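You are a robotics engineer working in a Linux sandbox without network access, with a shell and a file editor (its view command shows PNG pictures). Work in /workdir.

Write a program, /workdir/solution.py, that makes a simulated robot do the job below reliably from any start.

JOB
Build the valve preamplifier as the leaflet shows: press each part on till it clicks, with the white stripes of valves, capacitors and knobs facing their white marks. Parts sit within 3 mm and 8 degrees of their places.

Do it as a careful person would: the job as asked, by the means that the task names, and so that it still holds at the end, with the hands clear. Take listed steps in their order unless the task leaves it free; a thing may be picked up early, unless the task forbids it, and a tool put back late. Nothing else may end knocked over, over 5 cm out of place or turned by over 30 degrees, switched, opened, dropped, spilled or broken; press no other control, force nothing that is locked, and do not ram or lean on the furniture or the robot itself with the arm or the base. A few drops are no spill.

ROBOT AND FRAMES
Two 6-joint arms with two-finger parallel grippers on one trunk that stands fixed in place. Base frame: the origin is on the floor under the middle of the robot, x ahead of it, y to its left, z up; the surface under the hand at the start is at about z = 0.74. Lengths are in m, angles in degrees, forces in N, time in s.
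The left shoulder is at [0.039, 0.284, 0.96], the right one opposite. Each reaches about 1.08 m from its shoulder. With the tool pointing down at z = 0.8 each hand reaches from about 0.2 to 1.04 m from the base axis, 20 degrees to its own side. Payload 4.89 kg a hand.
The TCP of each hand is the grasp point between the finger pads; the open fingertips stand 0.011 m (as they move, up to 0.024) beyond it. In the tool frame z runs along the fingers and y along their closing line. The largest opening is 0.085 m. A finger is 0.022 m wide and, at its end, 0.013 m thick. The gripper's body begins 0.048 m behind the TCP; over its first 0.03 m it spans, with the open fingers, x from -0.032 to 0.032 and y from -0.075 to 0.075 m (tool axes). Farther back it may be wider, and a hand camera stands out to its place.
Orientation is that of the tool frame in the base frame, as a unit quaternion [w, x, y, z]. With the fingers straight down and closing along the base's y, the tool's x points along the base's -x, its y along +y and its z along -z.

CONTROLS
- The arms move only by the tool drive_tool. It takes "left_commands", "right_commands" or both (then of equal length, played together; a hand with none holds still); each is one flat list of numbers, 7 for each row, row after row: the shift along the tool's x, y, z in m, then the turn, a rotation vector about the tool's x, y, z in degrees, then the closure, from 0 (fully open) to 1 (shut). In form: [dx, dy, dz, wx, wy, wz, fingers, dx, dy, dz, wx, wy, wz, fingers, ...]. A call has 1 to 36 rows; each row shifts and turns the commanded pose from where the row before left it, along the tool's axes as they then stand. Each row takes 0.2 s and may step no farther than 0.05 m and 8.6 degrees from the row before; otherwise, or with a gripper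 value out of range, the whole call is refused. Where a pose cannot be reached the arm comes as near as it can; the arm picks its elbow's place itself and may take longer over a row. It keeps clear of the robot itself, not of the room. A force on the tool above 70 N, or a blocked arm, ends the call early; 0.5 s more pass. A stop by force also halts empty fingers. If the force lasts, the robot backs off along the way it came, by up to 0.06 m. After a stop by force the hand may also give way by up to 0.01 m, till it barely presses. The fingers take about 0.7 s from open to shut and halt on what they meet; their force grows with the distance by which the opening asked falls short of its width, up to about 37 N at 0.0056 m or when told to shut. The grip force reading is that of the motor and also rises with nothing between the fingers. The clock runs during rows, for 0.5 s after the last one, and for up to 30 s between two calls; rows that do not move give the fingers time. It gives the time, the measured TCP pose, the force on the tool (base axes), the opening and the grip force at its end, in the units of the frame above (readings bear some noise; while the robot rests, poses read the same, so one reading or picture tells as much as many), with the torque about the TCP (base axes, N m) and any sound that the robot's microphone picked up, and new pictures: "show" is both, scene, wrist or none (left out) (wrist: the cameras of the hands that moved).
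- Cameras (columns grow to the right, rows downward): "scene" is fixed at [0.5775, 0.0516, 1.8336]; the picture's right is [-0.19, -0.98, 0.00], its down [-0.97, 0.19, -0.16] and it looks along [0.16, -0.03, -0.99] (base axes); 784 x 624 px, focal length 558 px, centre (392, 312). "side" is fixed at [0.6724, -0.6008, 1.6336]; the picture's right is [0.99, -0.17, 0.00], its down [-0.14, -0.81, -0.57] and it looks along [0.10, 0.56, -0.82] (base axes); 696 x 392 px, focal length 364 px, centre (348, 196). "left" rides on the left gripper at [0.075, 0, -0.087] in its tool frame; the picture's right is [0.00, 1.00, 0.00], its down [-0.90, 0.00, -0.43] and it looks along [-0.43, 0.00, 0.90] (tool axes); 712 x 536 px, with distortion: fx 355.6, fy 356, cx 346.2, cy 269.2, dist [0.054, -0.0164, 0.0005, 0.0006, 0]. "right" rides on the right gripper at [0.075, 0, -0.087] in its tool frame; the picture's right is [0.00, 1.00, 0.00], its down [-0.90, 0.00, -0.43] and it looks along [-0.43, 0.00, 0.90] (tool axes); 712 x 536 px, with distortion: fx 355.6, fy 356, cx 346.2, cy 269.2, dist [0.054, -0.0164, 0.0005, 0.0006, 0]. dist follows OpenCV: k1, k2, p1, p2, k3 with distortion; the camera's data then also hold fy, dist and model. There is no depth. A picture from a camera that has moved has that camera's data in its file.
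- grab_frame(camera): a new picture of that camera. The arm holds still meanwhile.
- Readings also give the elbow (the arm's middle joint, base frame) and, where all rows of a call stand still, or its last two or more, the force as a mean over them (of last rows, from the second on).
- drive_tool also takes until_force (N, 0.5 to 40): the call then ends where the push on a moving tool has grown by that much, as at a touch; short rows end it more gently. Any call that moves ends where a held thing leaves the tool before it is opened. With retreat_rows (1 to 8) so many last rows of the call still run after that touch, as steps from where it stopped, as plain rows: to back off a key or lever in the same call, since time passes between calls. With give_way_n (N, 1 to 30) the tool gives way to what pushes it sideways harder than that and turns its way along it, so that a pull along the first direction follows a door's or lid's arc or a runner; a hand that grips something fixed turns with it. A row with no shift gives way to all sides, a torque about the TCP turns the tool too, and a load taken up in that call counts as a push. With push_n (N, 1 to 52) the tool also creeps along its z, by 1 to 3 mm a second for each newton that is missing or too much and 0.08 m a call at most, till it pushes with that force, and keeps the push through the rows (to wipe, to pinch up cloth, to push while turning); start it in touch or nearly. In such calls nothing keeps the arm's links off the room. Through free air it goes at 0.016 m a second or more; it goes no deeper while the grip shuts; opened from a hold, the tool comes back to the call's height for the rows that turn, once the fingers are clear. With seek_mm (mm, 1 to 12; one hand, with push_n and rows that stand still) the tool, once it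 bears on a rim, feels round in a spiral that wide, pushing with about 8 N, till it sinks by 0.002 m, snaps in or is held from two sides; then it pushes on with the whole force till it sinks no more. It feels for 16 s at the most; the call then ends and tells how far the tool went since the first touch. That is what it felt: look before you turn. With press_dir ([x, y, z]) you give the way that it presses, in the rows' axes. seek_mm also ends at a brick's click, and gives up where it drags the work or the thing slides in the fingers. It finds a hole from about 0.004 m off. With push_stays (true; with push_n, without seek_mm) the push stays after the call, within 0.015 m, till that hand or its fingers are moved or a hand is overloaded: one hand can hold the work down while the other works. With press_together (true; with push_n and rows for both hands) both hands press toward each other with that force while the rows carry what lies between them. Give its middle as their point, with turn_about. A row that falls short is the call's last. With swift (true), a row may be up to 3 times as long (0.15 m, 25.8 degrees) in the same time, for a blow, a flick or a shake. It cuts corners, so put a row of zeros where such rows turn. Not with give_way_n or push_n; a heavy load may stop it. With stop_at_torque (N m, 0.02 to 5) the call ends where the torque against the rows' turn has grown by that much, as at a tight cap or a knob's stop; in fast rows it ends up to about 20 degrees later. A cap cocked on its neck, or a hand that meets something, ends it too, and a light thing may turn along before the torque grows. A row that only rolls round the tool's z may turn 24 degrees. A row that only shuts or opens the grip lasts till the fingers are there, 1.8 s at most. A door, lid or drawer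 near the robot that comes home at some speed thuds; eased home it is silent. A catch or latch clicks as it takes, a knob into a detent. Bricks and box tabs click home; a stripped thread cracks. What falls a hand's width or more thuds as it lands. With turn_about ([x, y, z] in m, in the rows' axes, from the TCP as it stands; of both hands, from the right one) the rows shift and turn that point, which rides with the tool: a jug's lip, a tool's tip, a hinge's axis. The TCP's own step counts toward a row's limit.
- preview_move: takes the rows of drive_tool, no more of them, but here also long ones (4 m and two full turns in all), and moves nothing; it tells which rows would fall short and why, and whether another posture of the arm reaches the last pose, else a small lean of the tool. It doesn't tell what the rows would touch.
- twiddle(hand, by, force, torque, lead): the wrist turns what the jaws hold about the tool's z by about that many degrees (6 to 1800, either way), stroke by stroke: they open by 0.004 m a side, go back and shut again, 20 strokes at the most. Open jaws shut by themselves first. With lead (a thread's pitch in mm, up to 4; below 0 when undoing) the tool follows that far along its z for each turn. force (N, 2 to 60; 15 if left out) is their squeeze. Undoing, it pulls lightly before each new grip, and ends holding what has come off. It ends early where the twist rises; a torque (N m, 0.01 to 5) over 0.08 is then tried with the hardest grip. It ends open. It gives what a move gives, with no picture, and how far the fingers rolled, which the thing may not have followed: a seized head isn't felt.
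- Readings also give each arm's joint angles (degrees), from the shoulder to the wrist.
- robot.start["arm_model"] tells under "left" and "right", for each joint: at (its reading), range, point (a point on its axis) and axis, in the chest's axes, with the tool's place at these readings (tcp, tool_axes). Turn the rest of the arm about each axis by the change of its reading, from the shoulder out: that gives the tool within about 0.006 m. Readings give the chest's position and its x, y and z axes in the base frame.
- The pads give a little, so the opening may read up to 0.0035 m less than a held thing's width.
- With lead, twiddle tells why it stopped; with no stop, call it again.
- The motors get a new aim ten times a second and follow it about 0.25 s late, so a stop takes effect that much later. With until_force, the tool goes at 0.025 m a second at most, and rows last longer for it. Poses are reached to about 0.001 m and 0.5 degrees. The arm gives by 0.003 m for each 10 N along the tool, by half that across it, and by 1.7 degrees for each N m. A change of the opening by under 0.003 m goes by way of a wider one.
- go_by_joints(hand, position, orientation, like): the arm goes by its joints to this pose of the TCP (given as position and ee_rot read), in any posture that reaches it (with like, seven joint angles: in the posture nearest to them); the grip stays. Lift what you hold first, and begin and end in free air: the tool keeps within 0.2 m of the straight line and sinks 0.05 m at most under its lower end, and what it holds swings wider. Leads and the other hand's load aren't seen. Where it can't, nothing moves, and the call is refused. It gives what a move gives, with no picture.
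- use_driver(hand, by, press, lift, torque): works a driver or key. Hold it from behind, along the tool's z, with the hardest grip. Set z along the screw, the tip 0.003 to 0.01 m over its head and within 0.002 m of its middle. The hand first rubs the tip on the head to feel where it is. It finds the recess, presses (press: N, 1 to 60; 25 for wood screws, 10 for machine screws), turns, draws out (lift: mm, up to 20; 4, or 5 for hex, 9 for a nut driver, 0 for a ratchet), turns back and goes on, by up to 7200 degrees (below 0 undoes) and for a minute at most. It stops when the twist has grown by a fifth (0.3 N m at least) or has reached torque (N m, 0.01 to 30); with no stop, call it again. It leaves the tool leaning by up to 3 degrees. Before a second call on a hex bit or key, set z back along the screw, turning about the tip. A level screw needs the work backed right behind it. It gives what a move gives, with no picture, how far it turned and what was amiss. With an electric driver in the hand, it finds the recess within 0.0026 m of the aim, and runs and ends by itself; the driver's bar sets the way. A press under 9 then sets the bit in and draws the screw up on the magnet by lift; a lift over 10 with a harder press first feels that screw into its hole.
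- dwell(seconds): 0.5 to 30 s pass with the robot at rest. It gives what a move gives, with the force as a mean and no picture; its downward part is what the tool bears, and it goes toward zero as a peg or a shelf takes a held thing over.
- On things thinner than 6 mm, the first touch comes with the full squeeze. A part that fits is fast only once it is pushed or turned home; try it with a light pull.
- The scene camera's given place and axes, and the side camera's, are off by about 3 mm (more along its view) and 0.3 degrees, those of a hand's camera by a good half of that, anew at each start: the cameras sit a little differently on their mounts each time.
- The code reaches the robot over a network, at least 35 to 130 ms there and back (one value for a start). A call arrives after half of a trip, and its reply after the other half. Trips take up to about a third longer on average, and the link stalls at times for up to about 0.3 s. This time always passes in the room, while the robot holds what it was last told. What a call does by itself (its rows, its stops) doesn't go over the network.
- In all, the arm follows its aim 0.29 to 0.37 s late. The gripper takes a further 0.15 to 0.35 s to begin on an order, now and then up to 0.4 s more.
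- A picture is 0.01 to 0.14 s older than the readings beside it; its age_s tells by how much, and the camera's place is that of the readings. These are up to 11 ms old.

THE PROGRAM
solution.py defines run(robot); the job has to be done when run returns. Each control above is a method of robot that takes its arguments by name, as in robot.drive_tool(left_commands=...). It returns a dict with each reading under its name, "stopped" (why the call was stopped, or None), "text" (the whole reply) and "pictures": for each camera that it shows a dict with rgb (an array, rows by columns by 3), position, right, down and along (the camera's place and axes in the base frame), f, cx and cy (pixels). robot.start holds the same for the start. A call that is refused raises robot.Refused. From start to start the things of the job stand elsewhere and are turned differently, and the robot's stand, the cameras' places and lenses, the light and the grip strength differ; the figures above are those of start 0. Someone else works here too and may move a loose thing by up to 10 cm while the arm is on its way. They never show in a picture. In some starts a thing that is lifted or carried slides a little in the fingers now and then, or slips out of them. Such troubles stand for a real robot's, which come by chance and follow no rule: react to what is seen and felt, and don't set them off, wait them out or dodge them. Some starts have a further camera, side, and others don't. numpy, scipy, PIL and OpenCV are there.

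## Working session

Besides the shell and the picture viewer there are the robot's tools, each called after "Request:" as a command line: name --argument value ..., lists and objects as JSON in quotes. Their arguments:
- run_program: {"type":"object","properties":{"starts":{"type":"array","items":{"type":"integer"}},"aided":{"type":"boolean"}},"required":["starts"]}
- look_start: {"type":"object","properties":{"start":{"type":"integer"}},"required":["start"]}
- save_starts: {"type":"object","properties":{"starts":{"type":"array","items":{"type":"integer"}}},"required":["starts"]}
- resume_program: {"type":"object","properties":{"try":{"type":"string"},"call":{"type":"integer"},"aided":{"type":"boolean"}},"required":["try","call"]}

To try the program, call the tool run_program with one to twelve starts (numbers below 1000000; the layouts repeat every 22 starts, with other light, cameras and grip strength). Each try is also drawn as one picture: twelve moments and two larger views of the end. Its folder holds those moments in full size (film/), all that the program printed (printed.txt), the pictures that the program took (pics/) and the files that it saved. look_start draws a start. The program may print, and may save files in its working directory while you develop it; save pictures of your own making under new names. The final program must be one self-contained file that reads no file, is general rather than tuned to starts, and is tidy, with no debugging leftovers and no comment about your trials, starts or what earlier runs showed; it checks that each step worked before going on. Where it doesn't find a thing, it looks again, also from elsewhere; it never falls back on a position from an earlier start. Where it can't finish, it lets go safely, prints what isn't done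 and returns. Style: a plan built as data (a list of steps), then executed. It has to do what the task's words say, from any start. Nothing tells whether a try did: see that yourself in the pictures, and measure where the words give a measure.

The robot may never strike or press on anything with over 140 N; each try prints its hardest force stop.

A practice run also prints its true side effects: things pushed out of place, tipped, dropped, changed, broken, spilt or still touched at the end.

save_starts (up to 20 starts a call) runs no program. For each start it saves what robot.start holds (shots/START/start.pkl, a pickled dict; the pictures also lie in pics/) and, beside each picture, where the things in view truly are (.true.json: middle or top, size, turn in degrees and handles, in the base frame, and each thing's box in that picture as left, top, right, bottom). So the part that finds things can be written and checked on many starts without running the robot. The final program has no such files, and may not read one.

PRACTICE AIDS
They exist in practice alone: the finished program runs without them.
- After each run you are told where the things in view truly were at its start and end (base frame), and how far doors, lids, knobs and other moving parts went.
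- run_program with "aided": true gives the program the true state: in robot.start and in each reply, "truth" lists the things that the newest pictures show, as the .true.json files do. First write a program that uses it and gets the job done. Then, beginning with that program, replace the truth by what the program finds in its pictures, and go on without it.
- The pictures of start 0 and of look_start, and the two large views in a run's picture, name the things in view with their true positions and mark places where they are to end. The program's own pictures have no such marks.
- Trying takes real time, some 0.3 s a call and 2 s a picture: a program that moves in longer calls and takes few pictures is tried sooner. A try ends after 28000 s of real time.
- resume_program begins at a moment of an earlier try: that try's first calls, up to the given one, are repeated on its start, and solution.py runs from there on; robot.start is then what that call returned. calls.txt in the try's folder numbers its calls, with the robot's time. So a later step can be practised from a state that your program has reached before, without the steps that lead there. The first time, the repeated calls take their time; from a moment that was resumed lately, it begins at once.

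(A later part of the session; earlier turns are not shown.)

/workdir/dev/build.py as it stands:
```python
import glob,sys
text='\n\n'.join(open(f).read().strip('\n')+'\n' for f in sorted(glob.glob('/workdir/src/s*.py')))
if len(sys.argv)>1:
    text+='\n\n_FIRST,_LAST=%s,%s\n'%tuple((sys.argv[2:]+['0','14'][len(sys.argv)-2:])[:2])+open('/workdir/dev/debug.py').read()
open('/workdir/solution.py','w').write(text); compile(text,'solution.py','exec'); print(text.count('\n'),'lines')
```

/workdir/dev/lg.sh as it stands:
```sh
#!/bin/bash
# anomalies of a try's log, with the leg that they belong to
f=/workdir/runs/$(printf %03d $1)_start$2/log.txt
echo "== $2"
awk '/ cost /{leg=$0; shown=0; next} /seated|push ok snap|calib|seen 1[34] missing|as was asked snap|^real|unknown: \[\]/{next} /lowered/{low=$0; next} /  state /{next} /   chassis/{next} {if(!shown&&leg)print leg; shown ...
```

Request:
run_program --starts '[150]' --aided true

```text
start 150: the program ran to its end; ended at 384 s after 137 calls; force stops 0; side effects: none; picture: runs/017_start150/film.png
truly, at the start (base frame, m): preamp chassis middle [0.866, -0.148, 0.774], turned -94.0 degrees; valve middle [0.675, -0.104, 0.78], turned 160.0 degrees; valve shield middle [0.728, -0.355, 0.774], turned -29.0 degrees; valve middle [0.692, 0.019, 0.78], turned 62.0 degrees; valve shield middle [0.94, -0.412, 0.774], turned 1.0 degrees; valve middle [1.04, -0.077, 0.78], turned 104.0 degrees; valve shield middle [0.825, -0.435, 0.774], turned -66.0 degrees; transformer middle [0.929, 0.146, 0.779], turned -90.0 degrees; transformer middle [1.019, -0.159, 0.774], turned 99.0 degrees; capacitor middle [0.964, 0.318, 0.754], turned 131.0 degrees; capacitor middle [0.786, 0.289, 0.754], turned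 101.0 degrees; large knob middle [0.719, -0.268, 0.75], turned -151.0 degrees; small knob middle [0.828, -0.522, 0.75], turned -55.0 degrees; small knob middle [1.01, -0.251, 0.75], turned 86.0 degrees; large knob middle [0.702, -0.188, 0.75], turned -14.0 degrees; valve board middle [0.879, 0.117, 0.748], turned -98.0 degrees
truly, at the end (base frame, m): preamp chassis middle [0.866, -0.148, 0.774], turned -94.0 degrees; valve middle [0.922, -0.094, 0.838], turned -95.0 degrees; valve shield middle [0.728, -0.355, 0.774], turned -29.0 degrees; valve middle [0.913, -0.21, 0.838], turned -95.0 degrees; valve shield middle [0.94, -0.412, 0.774], turned 1.0 degrees; valve middle [0.918, -0.152, 0.838], turned -95.0 degrees; valve shield middle [0.825, -0.435, 0.774], turned -66.0 degrees; transformer middle [0.929, 0.146, 0.779], turned -90.0 degrees; transformer middle [0.813, -0.355, 0.774], turned 90.0 degrees; capacitor middle [0.964, 0.318, 0.754], turned 131.0 degrees; capacitor middle [0.786, 0.289, 0.754], turned 101.0 degrees; large knob middle [0.719, -0.268, 0.75], turned -151.0 degrees; small knob middle [0.828, -0.522, 0.75], turned -55.0 degrees; small knob middle [0.732, -0.495, 0.75], turned -121.0 degrees; large knob middle [0.702, -0.188, 0.75], turned -14.0 degrees
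The preamplifier is built.
real 404 in robot calls 328 pictures 39
```

```bash
cd /workdir; cat runs/017_start150/log.txt | cut -c1-220
```

```text
  3     6   seen 14 missing []
  9    26 calib right [2.6, 3.2, -2.8, -0.8, 1.3, 1.0] [0.8654, -0.1483] -94.32
 16    51 calib left [0.1, 0.6, 3.0, 1.0, -0.7, -4.0] [0.8658, -0.1488] -93.99
 55   158 prepared; unknown: [('capacitor[0.791, 0.29, 0.753]L', True, False), ('valve[1.04, -0.077, 0.786]', True, False)]
 55   158 valve V2: yellow transformer[1.019, -0.159, 0.78] right tilt 30 h 43 w 45 to [0.813, -0.355, 0.751] cost 3.3
 65   188    lowered -0.0 err[-1.0, 0.0, 1.0] yaw0 tilt0/1
 69   195 valve V2: red knob[1.01, -0.251, 0.75] right tilt 15 h 32 w 26 to [0.733, -0.495, 0.74] cost 4.5
 78   227    lowered 0.1 err[1.0, 0.0, -1.0] yaw2 tilt0/0
 80   230 valve V2: valve[1.039, -0.077, 0.786] right tilt 45 h 48 w 30 to [0.923, -0.565, 0.751] cost 5.1
 90   267    lowered 0.2 err[-0.0, 0.0, 0.0] yaw-13 tilt0/1
 94   275 valve V2: valve[0.921, -0.566, 0.786] right tilt 15 h 50 w 30 seat cost 0.5
105   303    lowered 4.9 err[-0.0, 0.0, 0.0] yaw1 tilt0/1
106   306     r push  snap F [-8.7, -4.4, 25.9] w 0.0278
106   306    BEAR [0.1, 0.3, -5.5] [-8.7 -4.4 25.9] True 
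106   306    seated [0.9, -1.1, -0.0]
108   310 valve V1: valve[0.676, -0.104, 0.786] right tilt 15 h 50 w 30 seat cost 0.6
118   336    lowered 4.6 err[1.0, 0.0, 0.0] yaw0 tilt0/0
119   339     r push  snap F [-6.1, -1.4, 25.7] w 0.028
119   339    BEAR [0.1, 0.0, -5.2] [-6.1 -1.4 25.7] True 
119   339    seated [1.4, 0.6, 0.0]
121   342 valve V3: valve[0.692, 0.019, 0.786] right tilt 15 h 50 w 30 seat cost 0.6
133   373    lowered 4.5 err[-0.0, 0.0, 0.0] yaw1 tilt0/0
134   376     r push  snap F [-3.2, 1.1, 24.6] w 0.0283
134   376    BEAR [-0.4, 0.0, -5.0] [-3.2  1.1 24.6] True 
134   376    seated [0.1, 0.2, 0.0]
The preamplifier is built.
real 404 in robot calls 328 pictures 39
```

```bash
cd /workdir; python3 dev/build.py debug; rm -rf /tmp/src_v15; cp -r src /tmp/src_v15; df -h /workdir | tail -1
```

```text
2437 lines
/dev/vda        252G  2.6G   79G   4% /
```

Request:
run_program --starts '[154,155,156,157,158,159,160,161,162,163,164,175]' --aided true

```text
start 154: the program ran to its end; ended at 887 s after 357 calls; force stops 0; side effects: none; picture: runs/018_start154/film.png
truly, at the start (base frame, m): preamp chassis middle [0.809, -0.052, 0.774], turned -90.0 degrees; valve middle [0.658, 0.089, 0.78], turned 4.0 degrees; valve shield middle [0.959, -0.129, 0.774], turned 29.0 degrees; valve middle [0.627, 0.238, 0.78], turned -76.0 degrees; valve shield middle [0.821, -0.421, 0.774], turned 77.0 degrees; valve middle [0.987, 0.022, 0.78], turned 98.0 degrees; valve shield middle [0.793, -0.284, 0.774], turned -43.0 degrees; transformer middle [0.822, 0.392, 0.774], turned -134.0 degrees; transformer middle [1.016, 0.273, 0.774], turned -116.0 degrees; capacitor middle [0.801, 0.341, 0.754], turned 106.0 degrees; capacitor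 middle [0.771, 0.254, 0.771], turned -61.0 degrees; large knob middle [0.957, -0.233, 0.75], turned 116.0 degrees; small knob middle [0.686, 0.012, 0.75], turned 82.0 degrees; small knob middle [0.7, -0.357, 0.75], turned 82.0 degrees; large knob middle [0.641, -0.173, 0.75], turned 81.0 degrees; valve board middle [0.805, 0.217, 0.748], turned -91.0 degrees
truly, at the end (base frame, m): preamp chassis middle [0.808, -0.052, 0.774], turned -91.0 degrees; valve middle [0.86, 0.006, 0.838], turned -90.0 degrees; valve shield middle [0.86, -0.11, 0.828], turned 59.0 degrees; valve middle [0.86, -0.052, 0.838], turned -91.0 degrees; valve shield middle [0.861, 0.006, 0.828], turned 152.0 degrees; valve middle [0.86, -0.11, 0.838], turned -90.0 degrees; valve shield middle [0.86, -0.052, 0.828], turned 16.0 degrees; transformer middle [0.861, 0.066, 0.832], turned 89.0 degrees; transformer middle [0.858, -0.171, 0.832], turned -91.0 degrees; capacitor middle [0.804, -0.14, 0.824], turned -91.0 degrees; capacitor middle [0.806, 0.036, 0.824], turned -91.0 degrees; large knob middle [0.751, -0.163, 0.807], turned -90.0 degrees; small knob middle [0.752, -0.091, 0.807], turned -90.0 degrees; small knob middle [0.753, -0.011, 0.807], turned -90.0 degrees; large knob middle [0.754, 0.061, 0.807], turned -91.0 degrees
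The preamplifier is built.
real 1202 in robot calls 905 pictures 70

start 155: the program ran to its end; ended at 879 s after 340 calls; force stops 0; side effects: none; picture: runs/018_start155/film.png
truly, at the start (base frame, m): preamp chassis middle [0.8, 0.07, 0.774], turned -90.0 degrees; valve middle [0.759, 0.469, 0.78], turned 38.0 degrees; valve shield middle [0.802, -0.261, 0.774], turned 87.0 degrees; valve middle [0.763, 0.284, 0.785], turned -117.0 degrees; valve shield middle [0.923, -0.327, 0.774], turned -145.0 degrees; valve middle [0.656, 0.006, 0.78], turned 119.0 degrees; valve shield middle [0.953, 0.069, 0.774], turned 165.0 degrees; transformer middle [0.845, 0.354, 0.779], turned -84.0 degrees; transformer middle [0.662, 0.206, 0.774], turned -96.0 degrees; capacitor middle [0.907, 0.509, 0.754], turned 148.0 degrees; capacitor middle [0.674, 0.14, 0.754], turned 133.0 degrees; large knob middle [0.672, -0.145, 0.75], turned 96.0 degrees; small knob middle [0.669, -0.22, 0.75], turned 166.0 degrees; small knob middle [0.9, -0.191, 0.75], turned -71.0 degrees; large knob middle [0.938, -0.032, 0.75], turned 88.0 degrees; valve board middle [0.799, 0.319, 0.748], turned -92.0 degrees
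truly, at the end (base frame, m): preamp chassis middle [0.8, 0.07, 0.774], turned -90.0 degrees; valve middle [0.852, 0.128, 0.838], turned -90.0 degrees; valve shield middle [0.852, 0.07, 0.828], turned 146.0 degrees; valve middle [0.852, 0.069, 0.838], turned -91.0 degrees; valve shield middle [0.852, 0.128, 0.828], turned -71.0 degrees; valve middle [0.852, 0.012, 0.838], turned -90.0 degrees; valve shield middle [0.852, 0.012, 0.828], turned 105.0 degrees; transformer middle [0.852, 0.187, 0.832], turned -90.0 degrees; transformer middle [0.852, -0.048, 0.832], turned -90.0 degrees; capacitor middle [0.796, 0.158, 0.824], turned -90.0 degrees; capacitor middle [0.796, -0.018, 0.824], turned -90.0 degrees; large knob middle [0.744, 0.182, 0.807], turned -89.0 degrees; small knob middle [0.744, 0.03, 0.807], turned -91.0 degrees; small knob middle [0.744, 0.11, 0.807], turned -90.0 degrees; large knob middle [0.744, -0.042, 0.807], turned -91.0 degrees
The preamplifier is built.
real 1249 in robot calls 906 pictures 65

start 156: the program ran to its end; ended at 964 s after 360 calls; force stops 0; side effects: none; picture: runs/018_start156/film.png
truly, at the start (base frame, m): preamp chassis middle [0.831, 0.078, 0.774], turned 180.0 degrees; valve middle [0.809, 0.447, 0.78], turned 133.0 degrees; valve shield middle [0.832, -0.29, 0.774], turned -118.0 degrees; valve middle [0.849, 0.211, 0.78], turned 22.0 degrees; valve shield middle [0.85, -0.125, 0.774], turned 154.0 degrees; valve middle [0.633, 0.298, 0.78], turned 54.0 degrees; valve shield middle [0.894, -0.214, 0.774], turned -71.0 degrees; transformer middle [0.661, 0.216, 0.774], turned -14.0 degrees; transformer middle [1.088, 0.223, 0.774], turned -12.0 degrees; capacitor middle [0.621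, 0.112, 0.754], turned -21.0 degrees; capacitor middle [0.804, 0.19, 0.753], turned -111.0 degrees; large knob middle [0.964, -0.094, 0.75], turned -35.0 degrees; small knob middle [0.642, 0.06, 0.75], turned 57.0 degrees; small knob middle [0.773, -0.055, 0.75], turned -41.0 degrees; large knob middle [0.671, -0.154, 0.75], turned 57.0 degrees; valve board middle [0.81, 0.32, 0.748], turned -90.0 degrees
truly, at the end (base frame, m): preamp chassis middle [0.831, 0.078, 0.774], turned 180.0 degrees; valve middle [0.831, 0.026, 0.838], turned 179.0 degrees; valve shield middle [0.831, 0.026, 0.828], turned -103.0 degrees; valve middle [0.888, 0.026, 0.838], turned 180.0 degrees; valve shield middle [0.889, 0.026, 0.828], turned 169.0 degrees; valve middle [0.773, 0.027, 0.838], turned 180.0 degrees; valve shield middle [0.773, 0.027, 0.828], turned -42.0 degrees; transformer middle [0.949, 0.026, 0.832], turned 180.0 degrees; transformer middle [0.713, 0.026, 0.832], turned 0.0 degrees; capacitor middle [0.743, 0.083, 0.823], turned 180.0 degrees; capacitor middle [0.919, 0.082, 0.824], turned 180.0 degrees; large knob middle [0.719, 0.135, 0.807], turned -180.0 degrees; small knob middle [0.791, 0.134, 0.807], turned 179.0 degrees; small knob middle [0.871, 0.134, 0.807], turned 179.0 degrees; large knob middle [0.943, 0.134, 0.807], turned -179.0 degrees
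The preamplifier is built.
real 1353 in robot calls 925 pictures 74

start 157: the program ran to its end; ended at 861 s after 346 calls; force stops 0; side effects: none; picture: runs/018_start157/film.png
truly, at the start (base frame, m): preamp chassis middle [0.799, 0.032, 0.774], turned -91.0 degrees; valve middle [0.669, 0.134, 0.78], turned 137.0 degrees; valve shield middle [0.719, -0.307, 0.774], turned -43.0 degrees; valve middle [0.781, 0.246, 0.785], turned -116.0 degrees; valve shield middle [0.948, -0.21, 0.774], turned 82.0 degrees; valve middle [0.636, 0.217, 0.78], turned 134.0 degrees; valve shield middle [1.041, -0.288, 0.774], turned 60.0 degrees; transformer middle [0.939, 0.089, 0.774], turned -147.0 degrees; transformer middle [0.924, 0.243, 0.779], turned -97.0 degrees; capacitor middle [0.632, 0.003, 0.753], turned -63.0 degrees; capacitor middle [0.669, 0.451, 0.754], turned -14.0 degrees; large knob middle [0.896, -0.343, 0.75], turned 100.0 degrees; small knob middle [0.642, -0.236, 0.75], turned -147.0 degrees; small knob middle [0.892, -0.218, 0.75], turned -14.0 degrees; large knob middle [0.72, -0.165, 0.75], turned -51.0 degrees
truly, at the end (base frame, m): preamp chassis middle [0.799, 0.032, 0.774], turned -91.0 degrees; valve middle [0.852, 0.088, 0.838], turned -93.0 degrees; valve shield middle [0.851, 0.03, 0.828], turned 15.0 degrees; valve middle [0.851, 0.03, 0.838], turned -91.0 degrees; valve shield middle [0.852, 0.088, 0.828], turned 140.0 degrees; valve middle [0.85, -0.027, 0.838], turned -90.0 degrees; valve shield middle [0.849, -0.028, 0.828], turned 108.0 degrees; transformer middle [0.871, -0.435, 0.774], turned -72.0 degrees; transformer middle [0.848, -0.087, 0.832], turned -91.0 degrees; capacitor middle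 [0.793, -0.056, 0.824], turned -91.0 degrees; capacitor middle [0.796, 0.12, 0.824], turned -91.0 degrees; large knob middle [0.74, -0.079, 0.807], turned -91.0 degrees; small knob middle [0.744, 0.073, 0.807], turned -91.0 degrees; small knob middle [0.742, -0.007, 0.807], turned -91.0 degrees; large knob middle [0.745, 0.145, 0.807], turned -92.0 degrees
aborted by the logger
real 1251 in robot calls 887 pictures 79

start 158: the program ran to its end; ended at 869 s after 329 calls; force stops 0; side effects: none; picture: runs/018_start158/film.png
truly, at the start (base frame, m): preamp chassis middle [0.798, -0.073, 0.774], turned -90.0 degrees; valve middle [0.652, -0.029, 0.78], turned -116.0 degrees; valve shield middle [0.832, -0.425, 0.774], turned -135.0 degrees; valve middle [1.011, -0.093, 0.78], turned 12.0 degrees; valve shield middle [0.721, -0.367, 0.774], turned 171.0 degrees; valve middle [0.946, -0.032, 0.78], turned 147.0 degrees; valve shield middle [0.664, -0.11, 0.774], turned 81.0 degrees; transformer middle [0.681, 0.318, 0.774], turned 123.0 degrees; transformer middle [0.918, 0.134, 0.779], turned -96.0 degrees; capacitor middle [0.668, 0.06, 0.754], turned 143.0 degrees; capacitor middle [0.832, 0.327, 0.754], turned 85.0 degrees; large knob middle [0.801, -0.336, 0.75], turned -144.0 degrees; small knob middle [0.939, -0.136, 0.75], turned -62.0 degrees; small knob middle [0.886, -0.302, 0.75], turned 100.0 degrees; large knob middle [0.637, -0.275, 0.75], turned -136.0 degrees; valve board middle [0.81, 0.17, 0.748], turned -90.0 degrees
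truly, at the end (base frame, m): preamp chassis middle [0.797, -0.073, 0.774], turned -90.0 degrees; valve middle [0.849, -0.131, 0.838], turned -91.0 degrees; valve shield middle [0.849, -0.073, 0.828], turned -74.0 degrees; valve middle [0.849, -0.016, 0.838], turned -91.0 degrees; valve shield middle [0.849, -0.131, 0.828], turned -144.0 degrees; valve middle [0.849, -0.074, 0.838], turned -90.0 degrees; valve shield middle [0.849, -0.015, 0.828], turned 128.0 degrees; transformer middle [0.85, 0.045, 0.832], turned 90.0 degrees; transformer middle [0.849, -0.191, 0.832], turned -90.0 degrees; capacitor middle [0.794, 0.015, 0.824], turned -90.0 degrees; capacitor middle [0.792, -0.161, 0.824], turned -90.0 degrees; large knob middle [0.741, -0.185, 0.807], turned -91.0 degrees; small knob middle [0.741, -0.033, 0.807], turned -90.0 degrees; small knob middle [0.741, -0.113, 0.807], turned -91.0 degrees; large knob middle [0.742, 0.039, 0.807], turned -91.0 degrees
The preamplifier is built.
real 1200 in robot calls 881 pictures 71

start 159: the program ran to its end; ended at 846 s after 336 calls; force stops 0; side effects: none; picture: runs/018_start159/film.png
truly, at the start (base frame, m): preamp chassis middle [0.88, -0.126, 0.774], turned 97.0 degrees; valve middle [0.719, -0.113, 0.78], turned 82.0 degrees; valve shield middle [1.043, -0.298, 0.774], turned -158.0 degrees; valve middle [0.724, 0.28, 0.78], turned -49.0 degrees; valve shield middle [0.983, -0.381, 0.774], turned 120.0 degrees; valve middle [0.867, 0.108, 0.785], turned -52.0 degrees; valve shield middle [0.649, -0.359, 0.774], turned 147.0 degrees; transformer middle [0.879, 0.307, 0.774], turned 88.0 degrees; transformer middle [0.94, 0.112, 0.779], turned -93.0 degrees; capacitor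 middle [0.663, 0.218, 0.754], turned 131.0 degrees; capacitor middle [0.644, 0.056, 0.754], turned -138.0 degrees; large knob middle [0.686, -0.049, 0.75], turned 109.0 degrees; small knob middle [0.759, -0.32, 0.75], turned -45.0 degrees; small knob middle [0.724, -0.368, 0.75], turned 83.0 degrees; large knob middle [0.648, -0.199, 0.75], turned 89.0 degrees; valve board middle [0.83, 0.142, 0.748], turned -87.0 degrees
truly, at the end (base frame, m): preamp chassis middle [0.88, -0.126, 0.774], turned 97.0 degrees; valve middle [0.828, -0.132, 0.838], turned 97.0 degrees; valve shield middle [0.822, -0.074, 0.828], turned 150.0 degrees; valve middle [0.822, -0.074, 0.838], turned 98.0 degrees; valve shield middle [0.835, -0.189, 0.828], turned -173.0 degrees; valve middle [0.835, -0.189, 0.838], turned 96.0 degrees; valve shield middle [0.829, -0.132, 0.828], turned -162.0 degrees; transformer middle [0.842, -0.249, 0.832], turned 97.0 degrees; transformer middle [0.815, -0.014, 0.832], turned -83.0 degrees; capacitor middle [0.874, -0.038, 0.824], turned 97.0 degrees; capacitor middle [0.895, -0.213, 0.824], turned 97.0 degrees; large knob middle [0.949, -0.23, 0.807], turned 97.0 degrees; small knob middle [0.931, -0.079, 0.807], turned 98.0 degrees; small knob middle [0.94, -0.159, 0.807], turned 98.0 degrees; large knob middle [0.923, -0.008, 0.807], turned 97.0 degrees
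The preamplifier is built.
real 1179 in robot calls 866 pictures 65

start 160: the program ran to its end; ended at 1011 s after 378 calls; force stops 0; side effects: none; picture: runs/018_start160/film.png
truly, at the start (base frame, m): preamp chassis middle [0.85, -0.03, 0.774], turned -90.0 degrees; valve middle [0.997, 0.002, 0.78], turned -126.0 degrees; valve shield middle [0.714, -0.107, 0.774], turned 90.0 degrees; valve middle [0.769, 0.342, 0.78], turned -111.0 degrees; valve shield middle [0.769, -0.241, 0.774], turned -18.0 degrees; valve middle [0.841, 0.351, 0.78], turned -6.0 degrees; valve shield middle [0.873, -0.401, 0.774], turned -107.0 degrees; transformer middle [0.939, 0.379, 0.774], turned -100.0 degrees; transformer middle [1.0, -0.133, 0.774], turned 171.0 degrees; capacitor middle [0.677, 0.107, 0.753], turned 83.0 degrees; capacitor middle [0.715, 0.029, 0.753], turned -99.0 degrees; large knob middle [0.681, -0.346, 0.75], turned 172.0 degrees; small knob middle [0.728, -0.006, 0.75], turned -169.0 degrees; small knob middle [0.694, -0.204, 0.75], turned 160.0 degrees; large knob middle [1.066, -0.277, 0.75], turned 117.0 degrees; valve board middle [0.86, 0.22, 0.748], turned -90.0 degrees
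truly, at the end (base frame, m): preamp chassis middle [0.85, -0.03, 0.774], turned -90.0 degrees; valve middle [0.901, -0.03, 0.838], turned -90.0 degrees; valve shield middle [0.902, -0.03, 0.828], turned 135.0 degrees; valve middle [0.902, 0.028, 0.838], turned -89.0 degrees; valve shield middle [0.902, 0.028, 0.828], turned -47.0 degrees; valve middle [0.902, -0.088, 0.838], turned -91.0 degrees; valve shield middle [0.902, -0.088, 0.828], turned -32.0 degrees; transformer middle [0.901, 0.088, 0.832], turned 90.0 degrees; transformer middle [0.902, -0.147, 0.832], turned 90.0 degrees; capacitor middle [0.845, 0.058, 0.824], turned -90.0 degrees; capacitor middle [0.846, -0.118, 0.824], turned -90.0 degrees; large knob middle [0.794, 0.082, 0.807], turned -90.0 degrees; small knob middle [0.794, 0.01, 0.807], turned -93.0 degrees; small knob middle [0.794, -0.07, 0.807], turned -90.0 degrees; large knob middle [0.794, -0.142, 0.807], turned -90.0 degrees
The preamplifier is built.
real 1351 in robot calls 994 pictures 83

start 161: the program ran to its end; ended at 791 s after 324 calls; force stops 0; side effects: none; picture: runs/018_start161/film.png
truly, at the start (base frame, m): preamp chassis middle [0.803, -0.02, 0.774], turned -86.0 degrees; valve middle [1.0, 0.087, 0.78], turned -6.0 degrees; valve shield middle [0.734, -0.441, 0.774], turned -158.0 degrees; valve middle [0.654, 0.019, 0.78], turned -39.0 degrees; valve shield middle [0.905, -0.32, 0.774], turned 66.0 degrees; valve middle [1.001, 0.032, 0.78], turned 156.0 degrees; valve shield middle [0.928, -0.237, 0.774], turned 104.0 degrees; transformer middle [0.98, -0.058, 0.774], turned -65.0 degrees; transformer middle [0.669, 0.341, 0.774], turned 52.0 degrees; capacitor middle [0.642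, 0.289, 0.754], turned 10.0 degrees; capacitor middle [0.841, 0.35, 0.754], turned -56.0 degrees; large knob middle [0.861, -0.238, 0.75], turned -58.0 degrees; small knob middle [0.667, -0.247, 0.75], turned -148.0 degrees; small knob middle [0.741, -0.235, 0.75], turned -14.0 degrees; large knob middle [0.662, -0.085, 0.75], turned -16.0 degrees; valve board middle [0.81, 0.22, 0.748], turned -90.0 degrees
truly, at the end (base frame, m): preamp chassis middle [0.802, -0.02, 0.774], turned -86.0 degrees; valve middle [0.851, 0.041, 0.838], turned -88.0 degrees; valve shield middle [0.854, -0.017, 0.828], turned -80.0 degrees; valve middle [0.855, -0.017, 0.838], turned -85.0 degrees; valve shield middle [0.851, 0.041, 0.828], turned 129.0 degrees; valve middle [0.858, -0.074, 0.838], turned -87.0 degrees; valve shield middle [0.858, -0.075, 0.828], turned 167.0 degrees; transformer middle [0.847, 0.101, 0.832], turned -86.0 degrees; transformer middle [0.862, -0.135, 0.832], turned 94.0 degrees; capacitor middle [0.793, 0.068, 0.824], turned -86.0 degrees; capacitor middle [0.803, -0.108, 0.824], turned -86.0 degrees; large knob middle [0.74, 0.088, 0.807], turned -85.0 degrees; small knob middle [0.744, 0.016, 0.807], turned -87.0 degrees; small knob middle [0.749, -0.063, 0.807], turned -86.0 degrees; large knob middle [0.753, -0.135, 0.807], turned -87.0 degrees
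The preamplifier is built.
real 1128 in robot calls 838 pictures 69

start 162: the program ran to its end; ended at 776 s after 301 calls; force stops 0; side effects: none; picture: runs/018_start162/film.png
truly, at the start (base frame, m): preamp chassis middle [0.785, -0.156, 0.774], turned -88.0 degrees; valve middle [0.65, -0.054, 0.78], turned -111.0 degrees; valve shield middle [0.719, -0.393, 0.774], turned 39.0 degrees; valve middle [1.012, 0.004, 0.78], turned -111.0 degrees; valve shield middle [0.909, -0.476, 0.774], turned -72.0 degrees; valve middle [0.75, 0.305, 0.78], turned 26.0 degrees; valve shield middle [0.855, -0.364, 0.774], turned 54.0 degrees; transformer middle [0.927, 0.265, 0.774], turned -170.0 degrees; transformer middle [0.985, -0.123, 0.774], turned -65.0 degrees; capacitor middle [0.774, 0.27, 0.754], turned -101.0 degrees; capacitor middle [0.783, 0.23, 0.754], turned 75.0 degrees; large knob middle [0.665, -0.481, 0.75], turned 90.0 degrees; small knob middle [0.647, -0.391, 0.75], turned 147.0 degrees; small knob middle [0.638, -0.202, 0.75], turned -96.0 degrees; large knob middle [0.927, -0.232, 0.75], turned 89.0 degrees; valve board middle [0.81, 0.12, 0.748], turned -90.0 degrees
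truly, at the end (base frame, m): preamp chassis middle [0.784, -0.156, 0.774], turned -88.0 degrees; valve middle [0.838, -0.212, 0.838], turned -88.0 degrees; valve shield middle [0.834, -0.096, 0.828], turned 100.0 degrees; valve middle [0.833, -0.096, 0.838], turned -88.0 degrees; valve shield middle [0.836, -0.154, 0.828], turned -9.0 degrees; valve middle [0.836, -0.154, 0.838], turned -87.0 degrees; valve shield middle [0.838, -0.212, 0.828], turned 100.0 degrees; transformer middle [0.832, -0.036, 0.832], turned 92.0 degrees; transformer middle [0.841, -0.272, 0.832], turned -88.0 degrees; capacitor middle [0.777, -0.068, 0.824], turned -88.0 degrees; capacitor middle [0.783, -0.244, 0.823], turned -88.0 degrees; large knob middle [0.724, -0.046, 0.807], turned -88.0 degrees; small knob middle [0.73, -0.198, 0.807], turned -87.0 degrees; small knob middle [0.727, -0.118, 0.807], turned -87.0 degrees; large knob middle [0.733, -0.27, 0.807], turned -88.0 degrees
The preamplifier is built.
real 1118 in robot calls 843 pictures 66

start 163: the program ran to its end; ended at 790 s after 312 calls; force stops 0; side effects: none; picture: runs/018_start163/film.png
truly, at the start (base frame, m): preamp chassis middle [0.856, -0.133, 0.774], turned -1.0 degrees; valve middle [0.652, -0.106, 0.78], turned -37.0 degrees; valve shield middle [0.747, -0.453, 0.774], turned 70.0 degrees; valve middle [0.812, 0.236, 0.78], turned 123.0 degrees; valve shield middle [0.967, -0.513, 0.774], turned 17.0 degrees; valve middle [0.659, -0.241, 0.78], turned -152.0 degrees; valve shield middle [0.821, -0.289, 0.774], turned 45.0 degrees; transformer middle [0.831, 0.147, 0.779], turned -77.0 degrees; transformer middle [0.727, 0.28, 0.774], turned -22.0 degrees; capacitor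 middle [0.621, -0.053, 0.753], turned -56.0 degrees; capacitor middle [1.011, 0.146, 0.754], turned -24.0 degrees; large knob middle [0.948, -0.402, 0.75], turned -17.0 degrees; small knob middle [0.748, -0.333, 0.75], turned -161.0 degrees; small knob middle [0.683, -0.302, 0.75], turned 152.0 degrees; large knob middle [0.8, -0.548, 0.75], turned 120.0 degrees; valve board middle [0.789, 0.107, 0.748], turned -85.0 degrees
truly, at the end (base frame, m): preamp chassis middle [0.856, -0.133, 0.774], turned -1.0 degrees; valve middle [0.857, -0.081, 0.838], turned -2.0 degrees; valve shield middle [0.799, -0.08, 0.828], turned 98.0 degrees; valve middle [0.799, -0.079, 0.838], turned 0.0 degrees; valve shield middle [0.915, -0.082, 0.828], turned 46.0 degrees; valve middle [0.915, -0.082, 0.838], turned -1.0 degrees; valve shield middle [0.857, -0.081, 0.828], turned 60.0 degrees; transformer middle [0.739, -0.079, 0.832], turned -1.0 degrees; transformer middle [0.975, -0.083, 0.832], turned 179.0 degrees; capacitor middle [0.768, -0.135, 0.823], turned -1.0 degrees; capacitor middle [0.944, -0.138, 0.823], turned -1.0 degrees; large knob middle [0.743, -0.187, 0.807], turned 1.0 degrees; small knob middle [0.815, -0.188, 0.807], turned -2.0 degrees; small knob middle [0.895, -0.189, 0.807], turned -1.0 degrees; large knob middle [0.967, -0.191, 0.807], turned -1.0 degrees
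The preamplifier is built.
real 1084 in robot calls 820 pictures 64

start 164: the program ran to its end; ended at 771 s after 306 calls; force stops 0; side effects: none; picture: runs/018_start164/film.png
truly, at the start (base frame, m): preamp chassis middle [0.842, 0.084, 0.774], turned 179.0 degrees; valve middle [0.685, -0.082, 0.78], turned 20.0 degrees; valve shield middle [0.77, -0.101, 0.774], turned 136.0 degrees; valve middle [0.636, 0.226, 0.78], turned 56.0 degrees; valve shield middle [0.877, -0.139, 0.774], turned -163.0 degrees; valve middle [0.794, 0.495, 0.78], turned 167.0 degrees; valve shield middle [0.686, -0.259, 0.774], turned -91.0 degrees; transformer middle [0.855, 0.356, 0.779], turned -82.0 degrees; transformer middle [0.94, 0.474, 0.774], turned 109.0 degrees; capacitor middle [0.645, 0.327, 0.754], turned -1.0 degrees; capacitor middle [0.768, 0.415, 0.754], turned -58.0 degrees; large knob middle [0.943, -0.117, 0.75], turned 86.0 degrees; small knob middle [0.652, -0.032, 0.75], turned -13.0 degrees; small knob middle [0.918, -0.235, 0.75], turned 3.0 degrees; large knob middle [0.801, -0.215, 0.75], turned 13.0 degrees; valve board middle [0.81, 0.32, 0.748], turned -90.0 degrees
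truly, at the end (base frame, m): preamp chassis middle [0.842, 0.084, 0.774], turned 179.0 degrees; valve middle [0.783, 0.033, 0.838], turned -180.0 degrees; valve shield middle [0.841, 0.032, 0.828], turned 150.0 degrees; valve middle [0.899, 0.031, 0.838], turned 179.0 degrees; valve shield middle [0.783, 0.033, 0.828], turned -149.0 degrees; valve middle [0.84, 0.032, 0.838], turned 179.0 degrees; valve shield middle [0.899, 0.031, 0.828], turned -69.0 degrees; transformer middle [0.959, 0.03, 0.832], turned 179.0 degrees; transformer middle [0.723, 0.035, 0.832], turned 179.0 degrees; capacitor middle [0.93, 0.087, 0.824], turned 179.0 degrees; capacitor middle [0.754, 0.09, 0.824], turned 179.0 degrees; large knob middle [0.731, 0.142, 0.807], turned 179.0 degrees; small knob middle [0.883, 0.139, 0.807], turned 179.0 degrees; small knob middle [0.803, 0.141, 0.807], turned 178.0 degrees; large knob middle [0.955, 0.138, 0.807], turned 180.0 degrees
The preamplifier is built.
real 1114 in robot calls 839 pictures 64

start 175: the program ran to its end; ended at 658 s after 265 calls; force stops 0; side effects: none; picture: runs/018_start175/film.png
truly, at the start (base frame, m): preamp chassis middle [0.835, -0.039, 0.774], turned 34.0 degrees; valve middle [0.634, 0.267, 0.78], turned 111.0 degrees; valve shield middle [0.917, -0.265, 0.774], turned -78.0 degrees; valve middle [0.914, 0.338, 0.78], turned 20.0 degrees; valve shield middle [0.721, -0.257, 0.774], turned -154.0 degrees; valve middle [0.631, 0.203, 0.78], turned 110.0 degrees; valve shield middle [0.861, -0.406, 0.774], turned 14.0 degrees; transformer middle [0.987, 0.184, 0.774], turned -83.0 degrees; transformer middle [0.918, 0.184, 0.779], turned -96.0 degrees; capacitor middle [0.644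, 0.374, 0.754], turned -101.0 degrees; capacitor middle [0.714, 0.344, 0.754], turned 77.0 degrees; large knob middle [0.648, -0.243, 0.75], turned 12.0 degrees; small knob middle [0.822, -0.232, 0.75], turned 153.0 degrees; small knob middle [0.628, -0.131, 0.75], turned 109.0 degrees; large knob middle [0.747, -0.365, 0.75], turned -145.0 degrees; valve board middle [0.81, 0.22, 0.748], turned -90.0 degrees
truly, at the end (base frame, m): preamp chassis middle [0.835, -0.039, 0.774], turned 34.0 degrees; valve middle [0.854, 0.036, 0.838], turned 35.0 degrees; valve shield middle [0.806, 0.004, 0.828], turned -59.0 degrees; valve middle [0.806, 0.003, 0.838], turned 34.0 degrees; valve shield middle [0.758, -0.029, 0.828], turned -135.0 degrees; valve middle [0.758, -0.029, 0.838], turned 35.0 degrees; valve shield middle [0.854, 0.036, 0.828], turned 48.0 degrees; transformer middle [0.708, -0.062, 0.832], turned 34.0 degrees; transformer middle [0.904, 0.07, 0.832], turned 34.0 degrees; capacitor middle [0.764, -0.092, 0.824], turned 34.0 degrees; capacitor middle [0.91, 0.006, 0.824], turned 34.0 degrees; large knob middle [0.773, -0.148, 0.807], turned 37.0 degrees; small knob middle [0.899, -0.064, 0.807], turned 33.0 degrees; small knob middle [0.833, -0.108, 0.807], turned 34.0 degrees; large knob middle [0.959, -0.024, 0.807], turned 34.0 degrees
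The preamplifier is built.
real 992 in robot calls 721 pictures 54
```

```bash
cd /workdir; W=200 dev/lg.sh 18 157 80
```

```text
== 157
 22 65 board lost
 45 126 prepared; unknown: [('capacitor[0.627, -0.0, 0.753]L', True, False)]
144 372 shield V3: shield[1.039, -0.289, 0.774] right tilt 30 h 61 w 44 seat cost 0.3
152 394 r the held thing left the tool thud F [-0.5, 0.1, 0.0] w 0.0
Setback: the right arm was stopped on its way
154 399 seen +shield[1.002, -0.232, 0.774]
170 445 transformer INPUT: green transformer[0.747, -0.415, 0.78] right tilt 45 h 57 w 37 seat cost 1.9
177 464 r the held thing left the tool thud F [-0.7, -0.9, 0.1] w 0.0002
Setback: the right arm was stopped on its way
179 468 seen +green transformer[0.863, -0.434, 0.78]
181 477 seen -green transformer[0.863, -0.434, 0.78]
Setback: no green transformer is to be found
225 586 left capacitor: capacitor[0.671, 0.455, 0.753]L left tilt 60 h 34 w 26 seat cost 2.9
236 614 lowered 9.5 err[1.0, -0.0, -1.0] yaw-2 tilt0/0
237 621 l push ok F [0.2, 0.9, 0.7] w 0.0268 [-0.0008, 0.0037, -0.0104]
238 624 l push snap F [3.2, -0.6, 25.5] w 0.0268
325 813 knob LEVEL: black knob[0.895, -0.344, 0.75] right tilt 0 h 32 w 34 seat cost 0.6
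aborted by the logger
```

```bash
cd /workdir; for s in 154 155 156 158 159 160 161 162 163 164 175; do W=140 dev/lg.sh 18 $s 22; done
```

```text
== 154
 51 149 prepared; unknown: [('capacitor[0.807, 0.342, 0.754]L', True, False), ('valve[0.988, 0.021, 0.786]', True, False)]
288 726 knob TREBLE: red knob[0.686, 0.011, 0.75] right tilt 0 h 32 w 26 seat cost 0.6
285 721 lowered -1.0 err[0.0, 1.0, -1.0] yaw-0 tilt0/0
Setback: did not close on the red knob
300 753 seen -red knob[0.686, 0.012, 0.75] +red knob[0.672, -0.081, 0.75]
335 841 knob LEVEL: black knob[0.957, -0.233, 0.75] right tilt 15 h 31 w 34 seat cost 0.8
The preamplifier is built.
== 155
 47 132 prepared; unknown: [('capacitor[0.677, 0.145, 0.753]L', True, False)]
120 348 shield V1: shield[0.923, -0.328, 0.774] right tilt 30 h 73 w 44 seat cost 0.8
131 375 lowered 12.7 err[-0.0, -1.0, -0.0] yaw-124 tilt0/0
132 378 r push ok F [-0.7, -0.8, 0.0] w 0.0437 [0.0007, 0.0006, -0.0034]
133 381 r push snap F [-3.7, 0.4, 21.6] w 0.0434
134 382 r pop F [0.0, -0.4, 0.2] w 0.0536
269 725 knob BASS: red knob[0.9, -0.19, 0.75] right tilt 0 h 32 w 26 seat cost 0.4
278 750 turned in hand 14.6
322 842 knob LEVEL: black knob[0.767, -0.165, 0.75] right tilt 0 h 32 w 34 seat cost 0.4
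The preamplifier is built.
== 156
 16 51 seen -black knob[0.846, -0.131, 0.75] +black knob[0.964, -0.093, 0.75]
 24 75 board lost
 42 130 seen -shield[0.554, 0.187, 0.762]L
 48 148 seen +shield[0.854, -0.127, 0.774]
 56 168 prepared; unknown: [('capacitor[0.618, 0.107, 0.753]L', True, False), ('valve[0.632, 0.299, 0.786]', True, False)]
337 910 knob LEVEL: black knob[0.963, -0.094, 0.75] right tilt 30 h 30 w 34 seat cost 2.4
The preamplifier is built.
== 158
 37 114 seen -shield[0.663, -0.112, 0.774] +shield[0.676, -0.177, 0.774]
 61 189 prepared; unknown: [('capacitor[0.67, 0.065, 0.753]L', True, False), ('capacitor[0.837, 0.325, 0.753]L', True, False), ('valve[0.652
192 538 left capacitor: capacitor[0.837, 0.325, 0.753]L left tilt 75 h 27 w 26 to [0.704, 0.205, 0.756] cost 8.0
199 554 l the held thing left the tool F [0.4, 0.2, -0.7] w 0.0001
Setback: the capacitor has left the fingers
202 561 seen +capacitor[0.877, 0.316, 0.753]L
313 836 knob LEVEL: black knob[0.801, -0.336, 0.75] right tilt 0 h 32 w 34 seat cost 0.4
The preamplifier is built.
== 159
 30 85 board lost
 47 138 prepared; unknown: [('capacitor[0.667, 0.223, 0.753]L', True, False), ('capacitor[0.641, 0.062, 0.753]L', True, False)]
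108 315 shield V1: shield[0.983, -0.38, 0.774] right tilt 15 h 62 w 44 seat cost 0.2
106 312 lowered -0.9 err[1.0, 1.0, -0.0] yaw-56 tilt0/0
Setback: did not close on the shield
118 338 seen -shield[0.983, -0.38, 0.774] +shield[0.947, -0.327, 0.774]
320 811 knob LEVEL: black knob[0.648, -0.199, 0.75] right tilt 15 h 31 w 34 seat cost 1.1
The preamplifier is built.
== 160
 43 126 prepared; unknown: [('valve[0.841, 0.352, 0.786]', True, False)]
 43 126 valve V2: yellow transformer[1.001, -0.132, 0.78] right tilt 30 h 44 w 37 to [0.803, -0.485, 0.751] cost 3.5
Setback: did not close on the yellow transformer
 52 157 seen -yellow transformer[1.0, -0.133, 0.78] +yellow transformer[1.023, -0.2, 0.78]
183 526 transformer OUTPUT: yellow transformer[1.035, -0.21, 0.759]L right tilt 120 h 22 w 45 to [0.785, -0.497, 0.759]L cost 12.2
193 560 r the held thing left the tool F [-0.8, -0.9, 0.1] w 0.0
193 560 lowered 35.9 err[0.0, 0.0, -1.0] yaw158 tilt90/90
Setback: the yellow transformer does not come to rest
196 565 seen +yellow transformer[0.817, -0.509, 0.78]
200 576 transformer OUTPUT: yellow transformer[0.824, -0.518, 0.759]L right tilt 60 h 54 w 45 to [0.793, -0.265, 0.751] cost 5.4
206 593 r the held thing left the tool F [-0.2, -1.1, 0.2] w 0.0001
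Setback: the yellow transformer has left the fingers
209 599 seen +yellow transformer[0.817, -0.508, 0.78]
361 973 knob LEVEL: black knob[0.803, -0.264, 0.75] right tilt 0 h 32 w 34 seat cost 0.6
The preamplifier is built.
== 161
 52 146 prepared; unknown: [('capacitor[0.838, 0.346, 0.753]L', True, False), ('valve[1.001, 0.032, 0.786]', True, False), ('valve[1.001, 0.
266 666 knob BASS: red knob[0.667, -0.247, 0.75] right tilt 0 h 32 w 26 seat cost 0.4
278 696 turned in hand 3.3
307 756 knob LEVEL: black knob[0.662, -0.085, 0.75] right tilt 0 h 32 w 34 seat cost 0.7
The preamplifier is built.
== 162
 49 146 prepared; unknown: [('capacitor[0.787, 0.227, 0.753]L', True, False), ('capacitor[0.767, 0.269, 0.753]L', True, False), ('valve[0.65
244 644 knob TREBLE: red knob[0.646, -0.392, 0.75] right tilt 0 h 32 w 26 seat cost 0.5
241 641 lowered -1.1 err[-1.0, 0.0, -1.0] yaw-1 tilt0/0
Setback: did not close on the red knob
252 663 seen -red knob[0.646, -0.392, 0.75] +red knob[0.7, -0.449, 0.75]
285 734 knob LEVEL: black knob[0.926, -0.231, 0.75] right tilt 0 h 32 w 34 seat cost 0.7
The preamplifier is built.
== 163
 51 148 prepared; unknown: [('valve[0.658, -0.241, 0.786]', True, False)]
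297 756 knob LEVEL: black knob[0.801, -0.548, 0.75] right tilt 15 h 31 w 34 seat cost 1.2
The preamplifier is built.
== 164
120 327 shield V1: shield[0.687, -0.259, 0.774] left tilt 15 h 62 w 44 seat cost 0.1
117 320 lowered 13.5 err[1.0, -1.0, 0.0] yaw-46 tilt0/1
Setback: did not close on the shield
130 348 seen -shield[0.687, -0.259, 0.774] +shield[0.701, -0.165, 0.774]
292 732 knob LEVEL: black knob[0.944, -0.116, 0.75] right tilt 15 h 31 w 34 seat cost 0.7
The preamplifier is built.
== 175
249 621 knob LEVEL: black knob[0.747, -0.366, 0.75] right tilt 45 h 27 w 34 seat cost 2.7
The preamplifier is built.
```

```bash
cd /workdir; grep -l " pop" runs/*/log.txt; grep -B4 -A3 " pop" runs/*/log.txt | cut -c1-190 | head -70; ls runs/018_start155; sed -n 128,138p runs/018_start155/calls.txt | cut -c1-260
```

```text
runs/010_start56/log.txt
runs/013_start104/log.txt
runs/013_start88/log.txt
runs/013_start90/log.txt
runs/013_start92/log.txt
runs/018_start155/log.txt
runs/010_start56/log.txt-319   936   seen +yellow transformer[0.694, 0.322, 0.78]
runs/010_start56/log.txt-321   943 transformer OUTPUT: yellow transformer[0.699, 0.334, 0.78] right tilt 30 h 44 w 37 seat cost 0.4
runs/010_start56/log.txt-333   975    lowered 10.4 err[-0.0, 3.0, 12.0] yaw94 tilt0/90
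runs/010_start56/log.txt-334   993     r push   F [-1.2, -3.4, 6.1] w 0.0381  [-0.0051, 0.0025, -0.0001]
runs/010_start56/log.txt:335  1010     r push  pop F [3.3, 0.0, 5.0] w 0.0381  [0.0005, -0.0056, 0.0]
runs/010_start56/log.txt-Setback: transformer OUTPUT did not click
runs/010_start56/log.txt-335  1010    state [('r', [0.868, -0.277, 0.862], [-8.0, 52.0, 59.0, 105.0, 60.0, -102.0], 0.0381)]
runs/010_start56/log.txt-339  1022    lowered 0.2 notruth
--
runs/013_start104/log.txt-140   391    seated [0.5, 0.1, -0.2]
runs/013_start104/log.txt-142   394 shield V2: shield[0.813, -0.491, 0.774] right tilt 15 h 62 w 44 seat cost 0.2
runs/013_start104/log.txt-153   419    lowered 13.1 err[-0.0, -0.0, -0.0] yaw-91 tilt0/0
runs/013_start104/log.txt-154   422     r push ok snap F [0.4, 0.3, 2.2] w 0.044  [0.0011, -0.0014, -0.0141]
runs/013_start104/log.txt:156   425     r   pop F [-0.7, 0.4, -0.5] w 0.044
runs/013_start104/log.txt-156   425    pull False [-0.7  0.4 -0.5]
runs/013_start104/log.txt-157   426    seated [0.1, 0.0, -0.3]
runs/013_start104/log.txt-159   429 shield V1: shield[0.922, -0.44, 0.774] right tilt 15 h 62 w 44 seat cost 0.2
--
runs/013_start104/log.txt-318   787    seated [0.6, -0.5, -0.7]
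runs/013_start104/log.txt-320   790 knob GAIN: black knob[0.706, -0.413, 0.75] right tilt 0 h 32 w 34 seat cost 0.4
runs/013_start104/log.txt-334   822    lowered 10.2 err[0.0, -1.0, -1.0] yaw0 tilt0/0
runs/013_start104/log.txt-335   825     r push ok snap F [0.9, -1.2, 1.6] w 0.0337  [0.0, -0.0003, -0.0008]
runs/013_start104/log.txt:337   828     r   pop F [0.5, 0.5, -7.3] w 0.0337
runs/013_start104/log.txt-337   828    pull True [ 0.5  0.5 -7.3]
runs/013_start104/log.txt-338   829    seated [0.3, -0.4, 0.2]
runs/013_start104/log.txt-340   832 knob LEVEL: black knob[0.697, -0.168, 0.75] right tilt 0 h 32 w 34 seat cost 0.6
--
runs/013_start88/log.txt-321   822 knob BASS: red knob[0.7, -0.358, 0.75] right tilt 0 h 32 w 26 seat cost 0.6
runs/013_start88/log.txt-330   844    chassis [1.8, 0.3] -0.10 n 26
runs/013_start88/log.txt-334   852    lowered 10.5 err[0.0, 0.0, -0.0] yaw1 tilt0/0
runs/013_start88/log.txt-335   854     r push ok snap F [-0.1, -1.1, 1.4] w 0.026  [-0.0001, 0.0002, -0.0007]
runs/013_start88/log.txt:337   857     r   pop F [-0.6, 0.5, 0.1] w 0.026
runs/013_start88/log.txt-337   857    pull False [-0.6  0.5  0.1]
runs/013_start88/log.txt-338   858    seated [-0.2, 1.3, 0.1]
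runs/013_start88/log.txt-339   860     r   snap F [0.1, -0.2, -1.0] w 0.0348
--
runs/013_start90/log.txt-108   357    lowered -0.1 err[-0.0, 0.0, -0.0] yaw-91 tilt90/90
runs/013_start90/log.txt-116   377 shield V2: shield[0.832, -0.29, 0.774] right tilt 15 h 62 w 44 seat cost 0.1
runs/013_start90/log.txt-127   408     r   the force on the tool changed by as much as was asked snap F [-1.6, 1.1, -1.3] w 0.0441
runs/013_start90/log.txt-127   408    lowered -0.9 err[0.0, -1.0, -1.0] yaw-152 tilt0/0
runs/013_start90/log.txt:129   411     r   pop F [-0.1, 1.1, 0.0] w 0.0441
runs/013_start90/log.txt-129   411    pull False [-0.1  1.1  0. ]
runs/013_start90/log.txt-130   412    seated [1.0, 0.0, 0.1]
runs/013_start90/log.txt-132   415 shield V1: shield[0.849, -0.125, 0.774] right tilt 15 h 62 w 44 seat cost 0.2
--
runs/013_start90/log.txt-291   783 knob GAIN: black knob[0.671, -0.153, 0.75] left tilt 15 h 31 w 34 seat cost 1.0
runs/013_start90/log.txt-303   810    lowered 10.3 err[1.0, -0.0, 0.0] yaw-1 tilt0/0
runs/013_start90/log.txt-304   813     l push ok snap F [-0.1, -0.4, 0.5] w 0.0339  [-0.0003, 0.0, -0.0008]
runs/013_start90/log.txt-306   816    pull True [-1.2  0.8 -8.3]
runs/013_start90/log.txt:307   817     l   pop F [-0.5, 0.1, 3.2] w 0.0339
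runs/013_start90/log.txt-307   817    seated [0.1, -0.8, 0.0]
runs/013_start90/log.txt-309   820 knob LEVEL: black knob[0.964, -0.093, 0.75] right tilt 30 h 30 w 34 seat cost 2.4
runs/013_start90/log.txt-312   831 knob LEVEL: black knob[0.964, -0.094, 0.75] right tilt 15 h 31 w 34 to [0.698, -0.095, 0.74] cost 4.4
--
runs/013_start92/log.txt-134   362 shield V2: shield[0.645, -0.151, 0.774] right tilt 0 h 62 w 44 seat cost 0.1
runs/013_start92/log.txt-146   390    chassis [1.5, -2.5] -0.11 n 34
runs/013_start92/log.txt-150   398     r   the force on the tool changed by as much as was asked snap F [-0.3, 0.0, -1.8] w 0.044
runs/013_start92/log.txt-150   398    lowered 14.6 err[-0.0, -1.0, 16.0] yaw13 tilt0/1
runs/013_start92/log.txt:152   401     r   pop F [0.9, -0.4, -0.7] w 0.044
runs/013_start92/log.txt-152   401    pull False [ 0.9 -0.4 -0.7]
runs/013_start92/log.txt-153   402    seated [-0.2, -0.1, 15.4]
runs/013_start92/log.txt-155   405 shield V1: shield[0.833, -0.425, 0.774] right tilt 15 h 62 w 44 seat cost 0.2
--
runs/018_start155/log.txt-131   375    lowered 12.7 err[-0.0, -1.0, -0.0] yaw-124 tilt0/0
runs/018_start155/log.txt-132   378     r push ok  F [-0.7, -0.8, 0.0] w 0.0437  [0.0007, 0.0006, -0.0034]
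runs/018_start155/log.txt-133   381     r push  snap F [-3.7, 0.4, 21.6] w 0.0434
runs/018_start155/log.txt-133   381    seated [1.8, 2.6, 0.0]
runs/018_start155/log.txt:134   382     r   pop F [0.0, -0.4, 0.2] w 0.0536
runs/018_start155/log.txt-135   384 shield V3: shield[0.952, 0.07, 0.774] left tilt 15 h 62 w 44 seat cost 0.9
runs/018_start155/log.txt-145   413    chassis [-1.5, 1.3] 0.37 n 23
calls.txt
film
film.png
log.pkl
log.txt
pics
printed.txt
solution.py
128 372.2 s drive_tool
129 373.1 s drive_tool
130 374.0 s drive_tool
131 375.2 s drive_tool
132 378.1 s drive_tool
133 380.8 s drive_tool
134 382.5 s drive_tool
135 384.1 s drive_tool
136 394.4 s drive_tool
137 399.7 s drive_tool
138 399.8 s grab_frame
```

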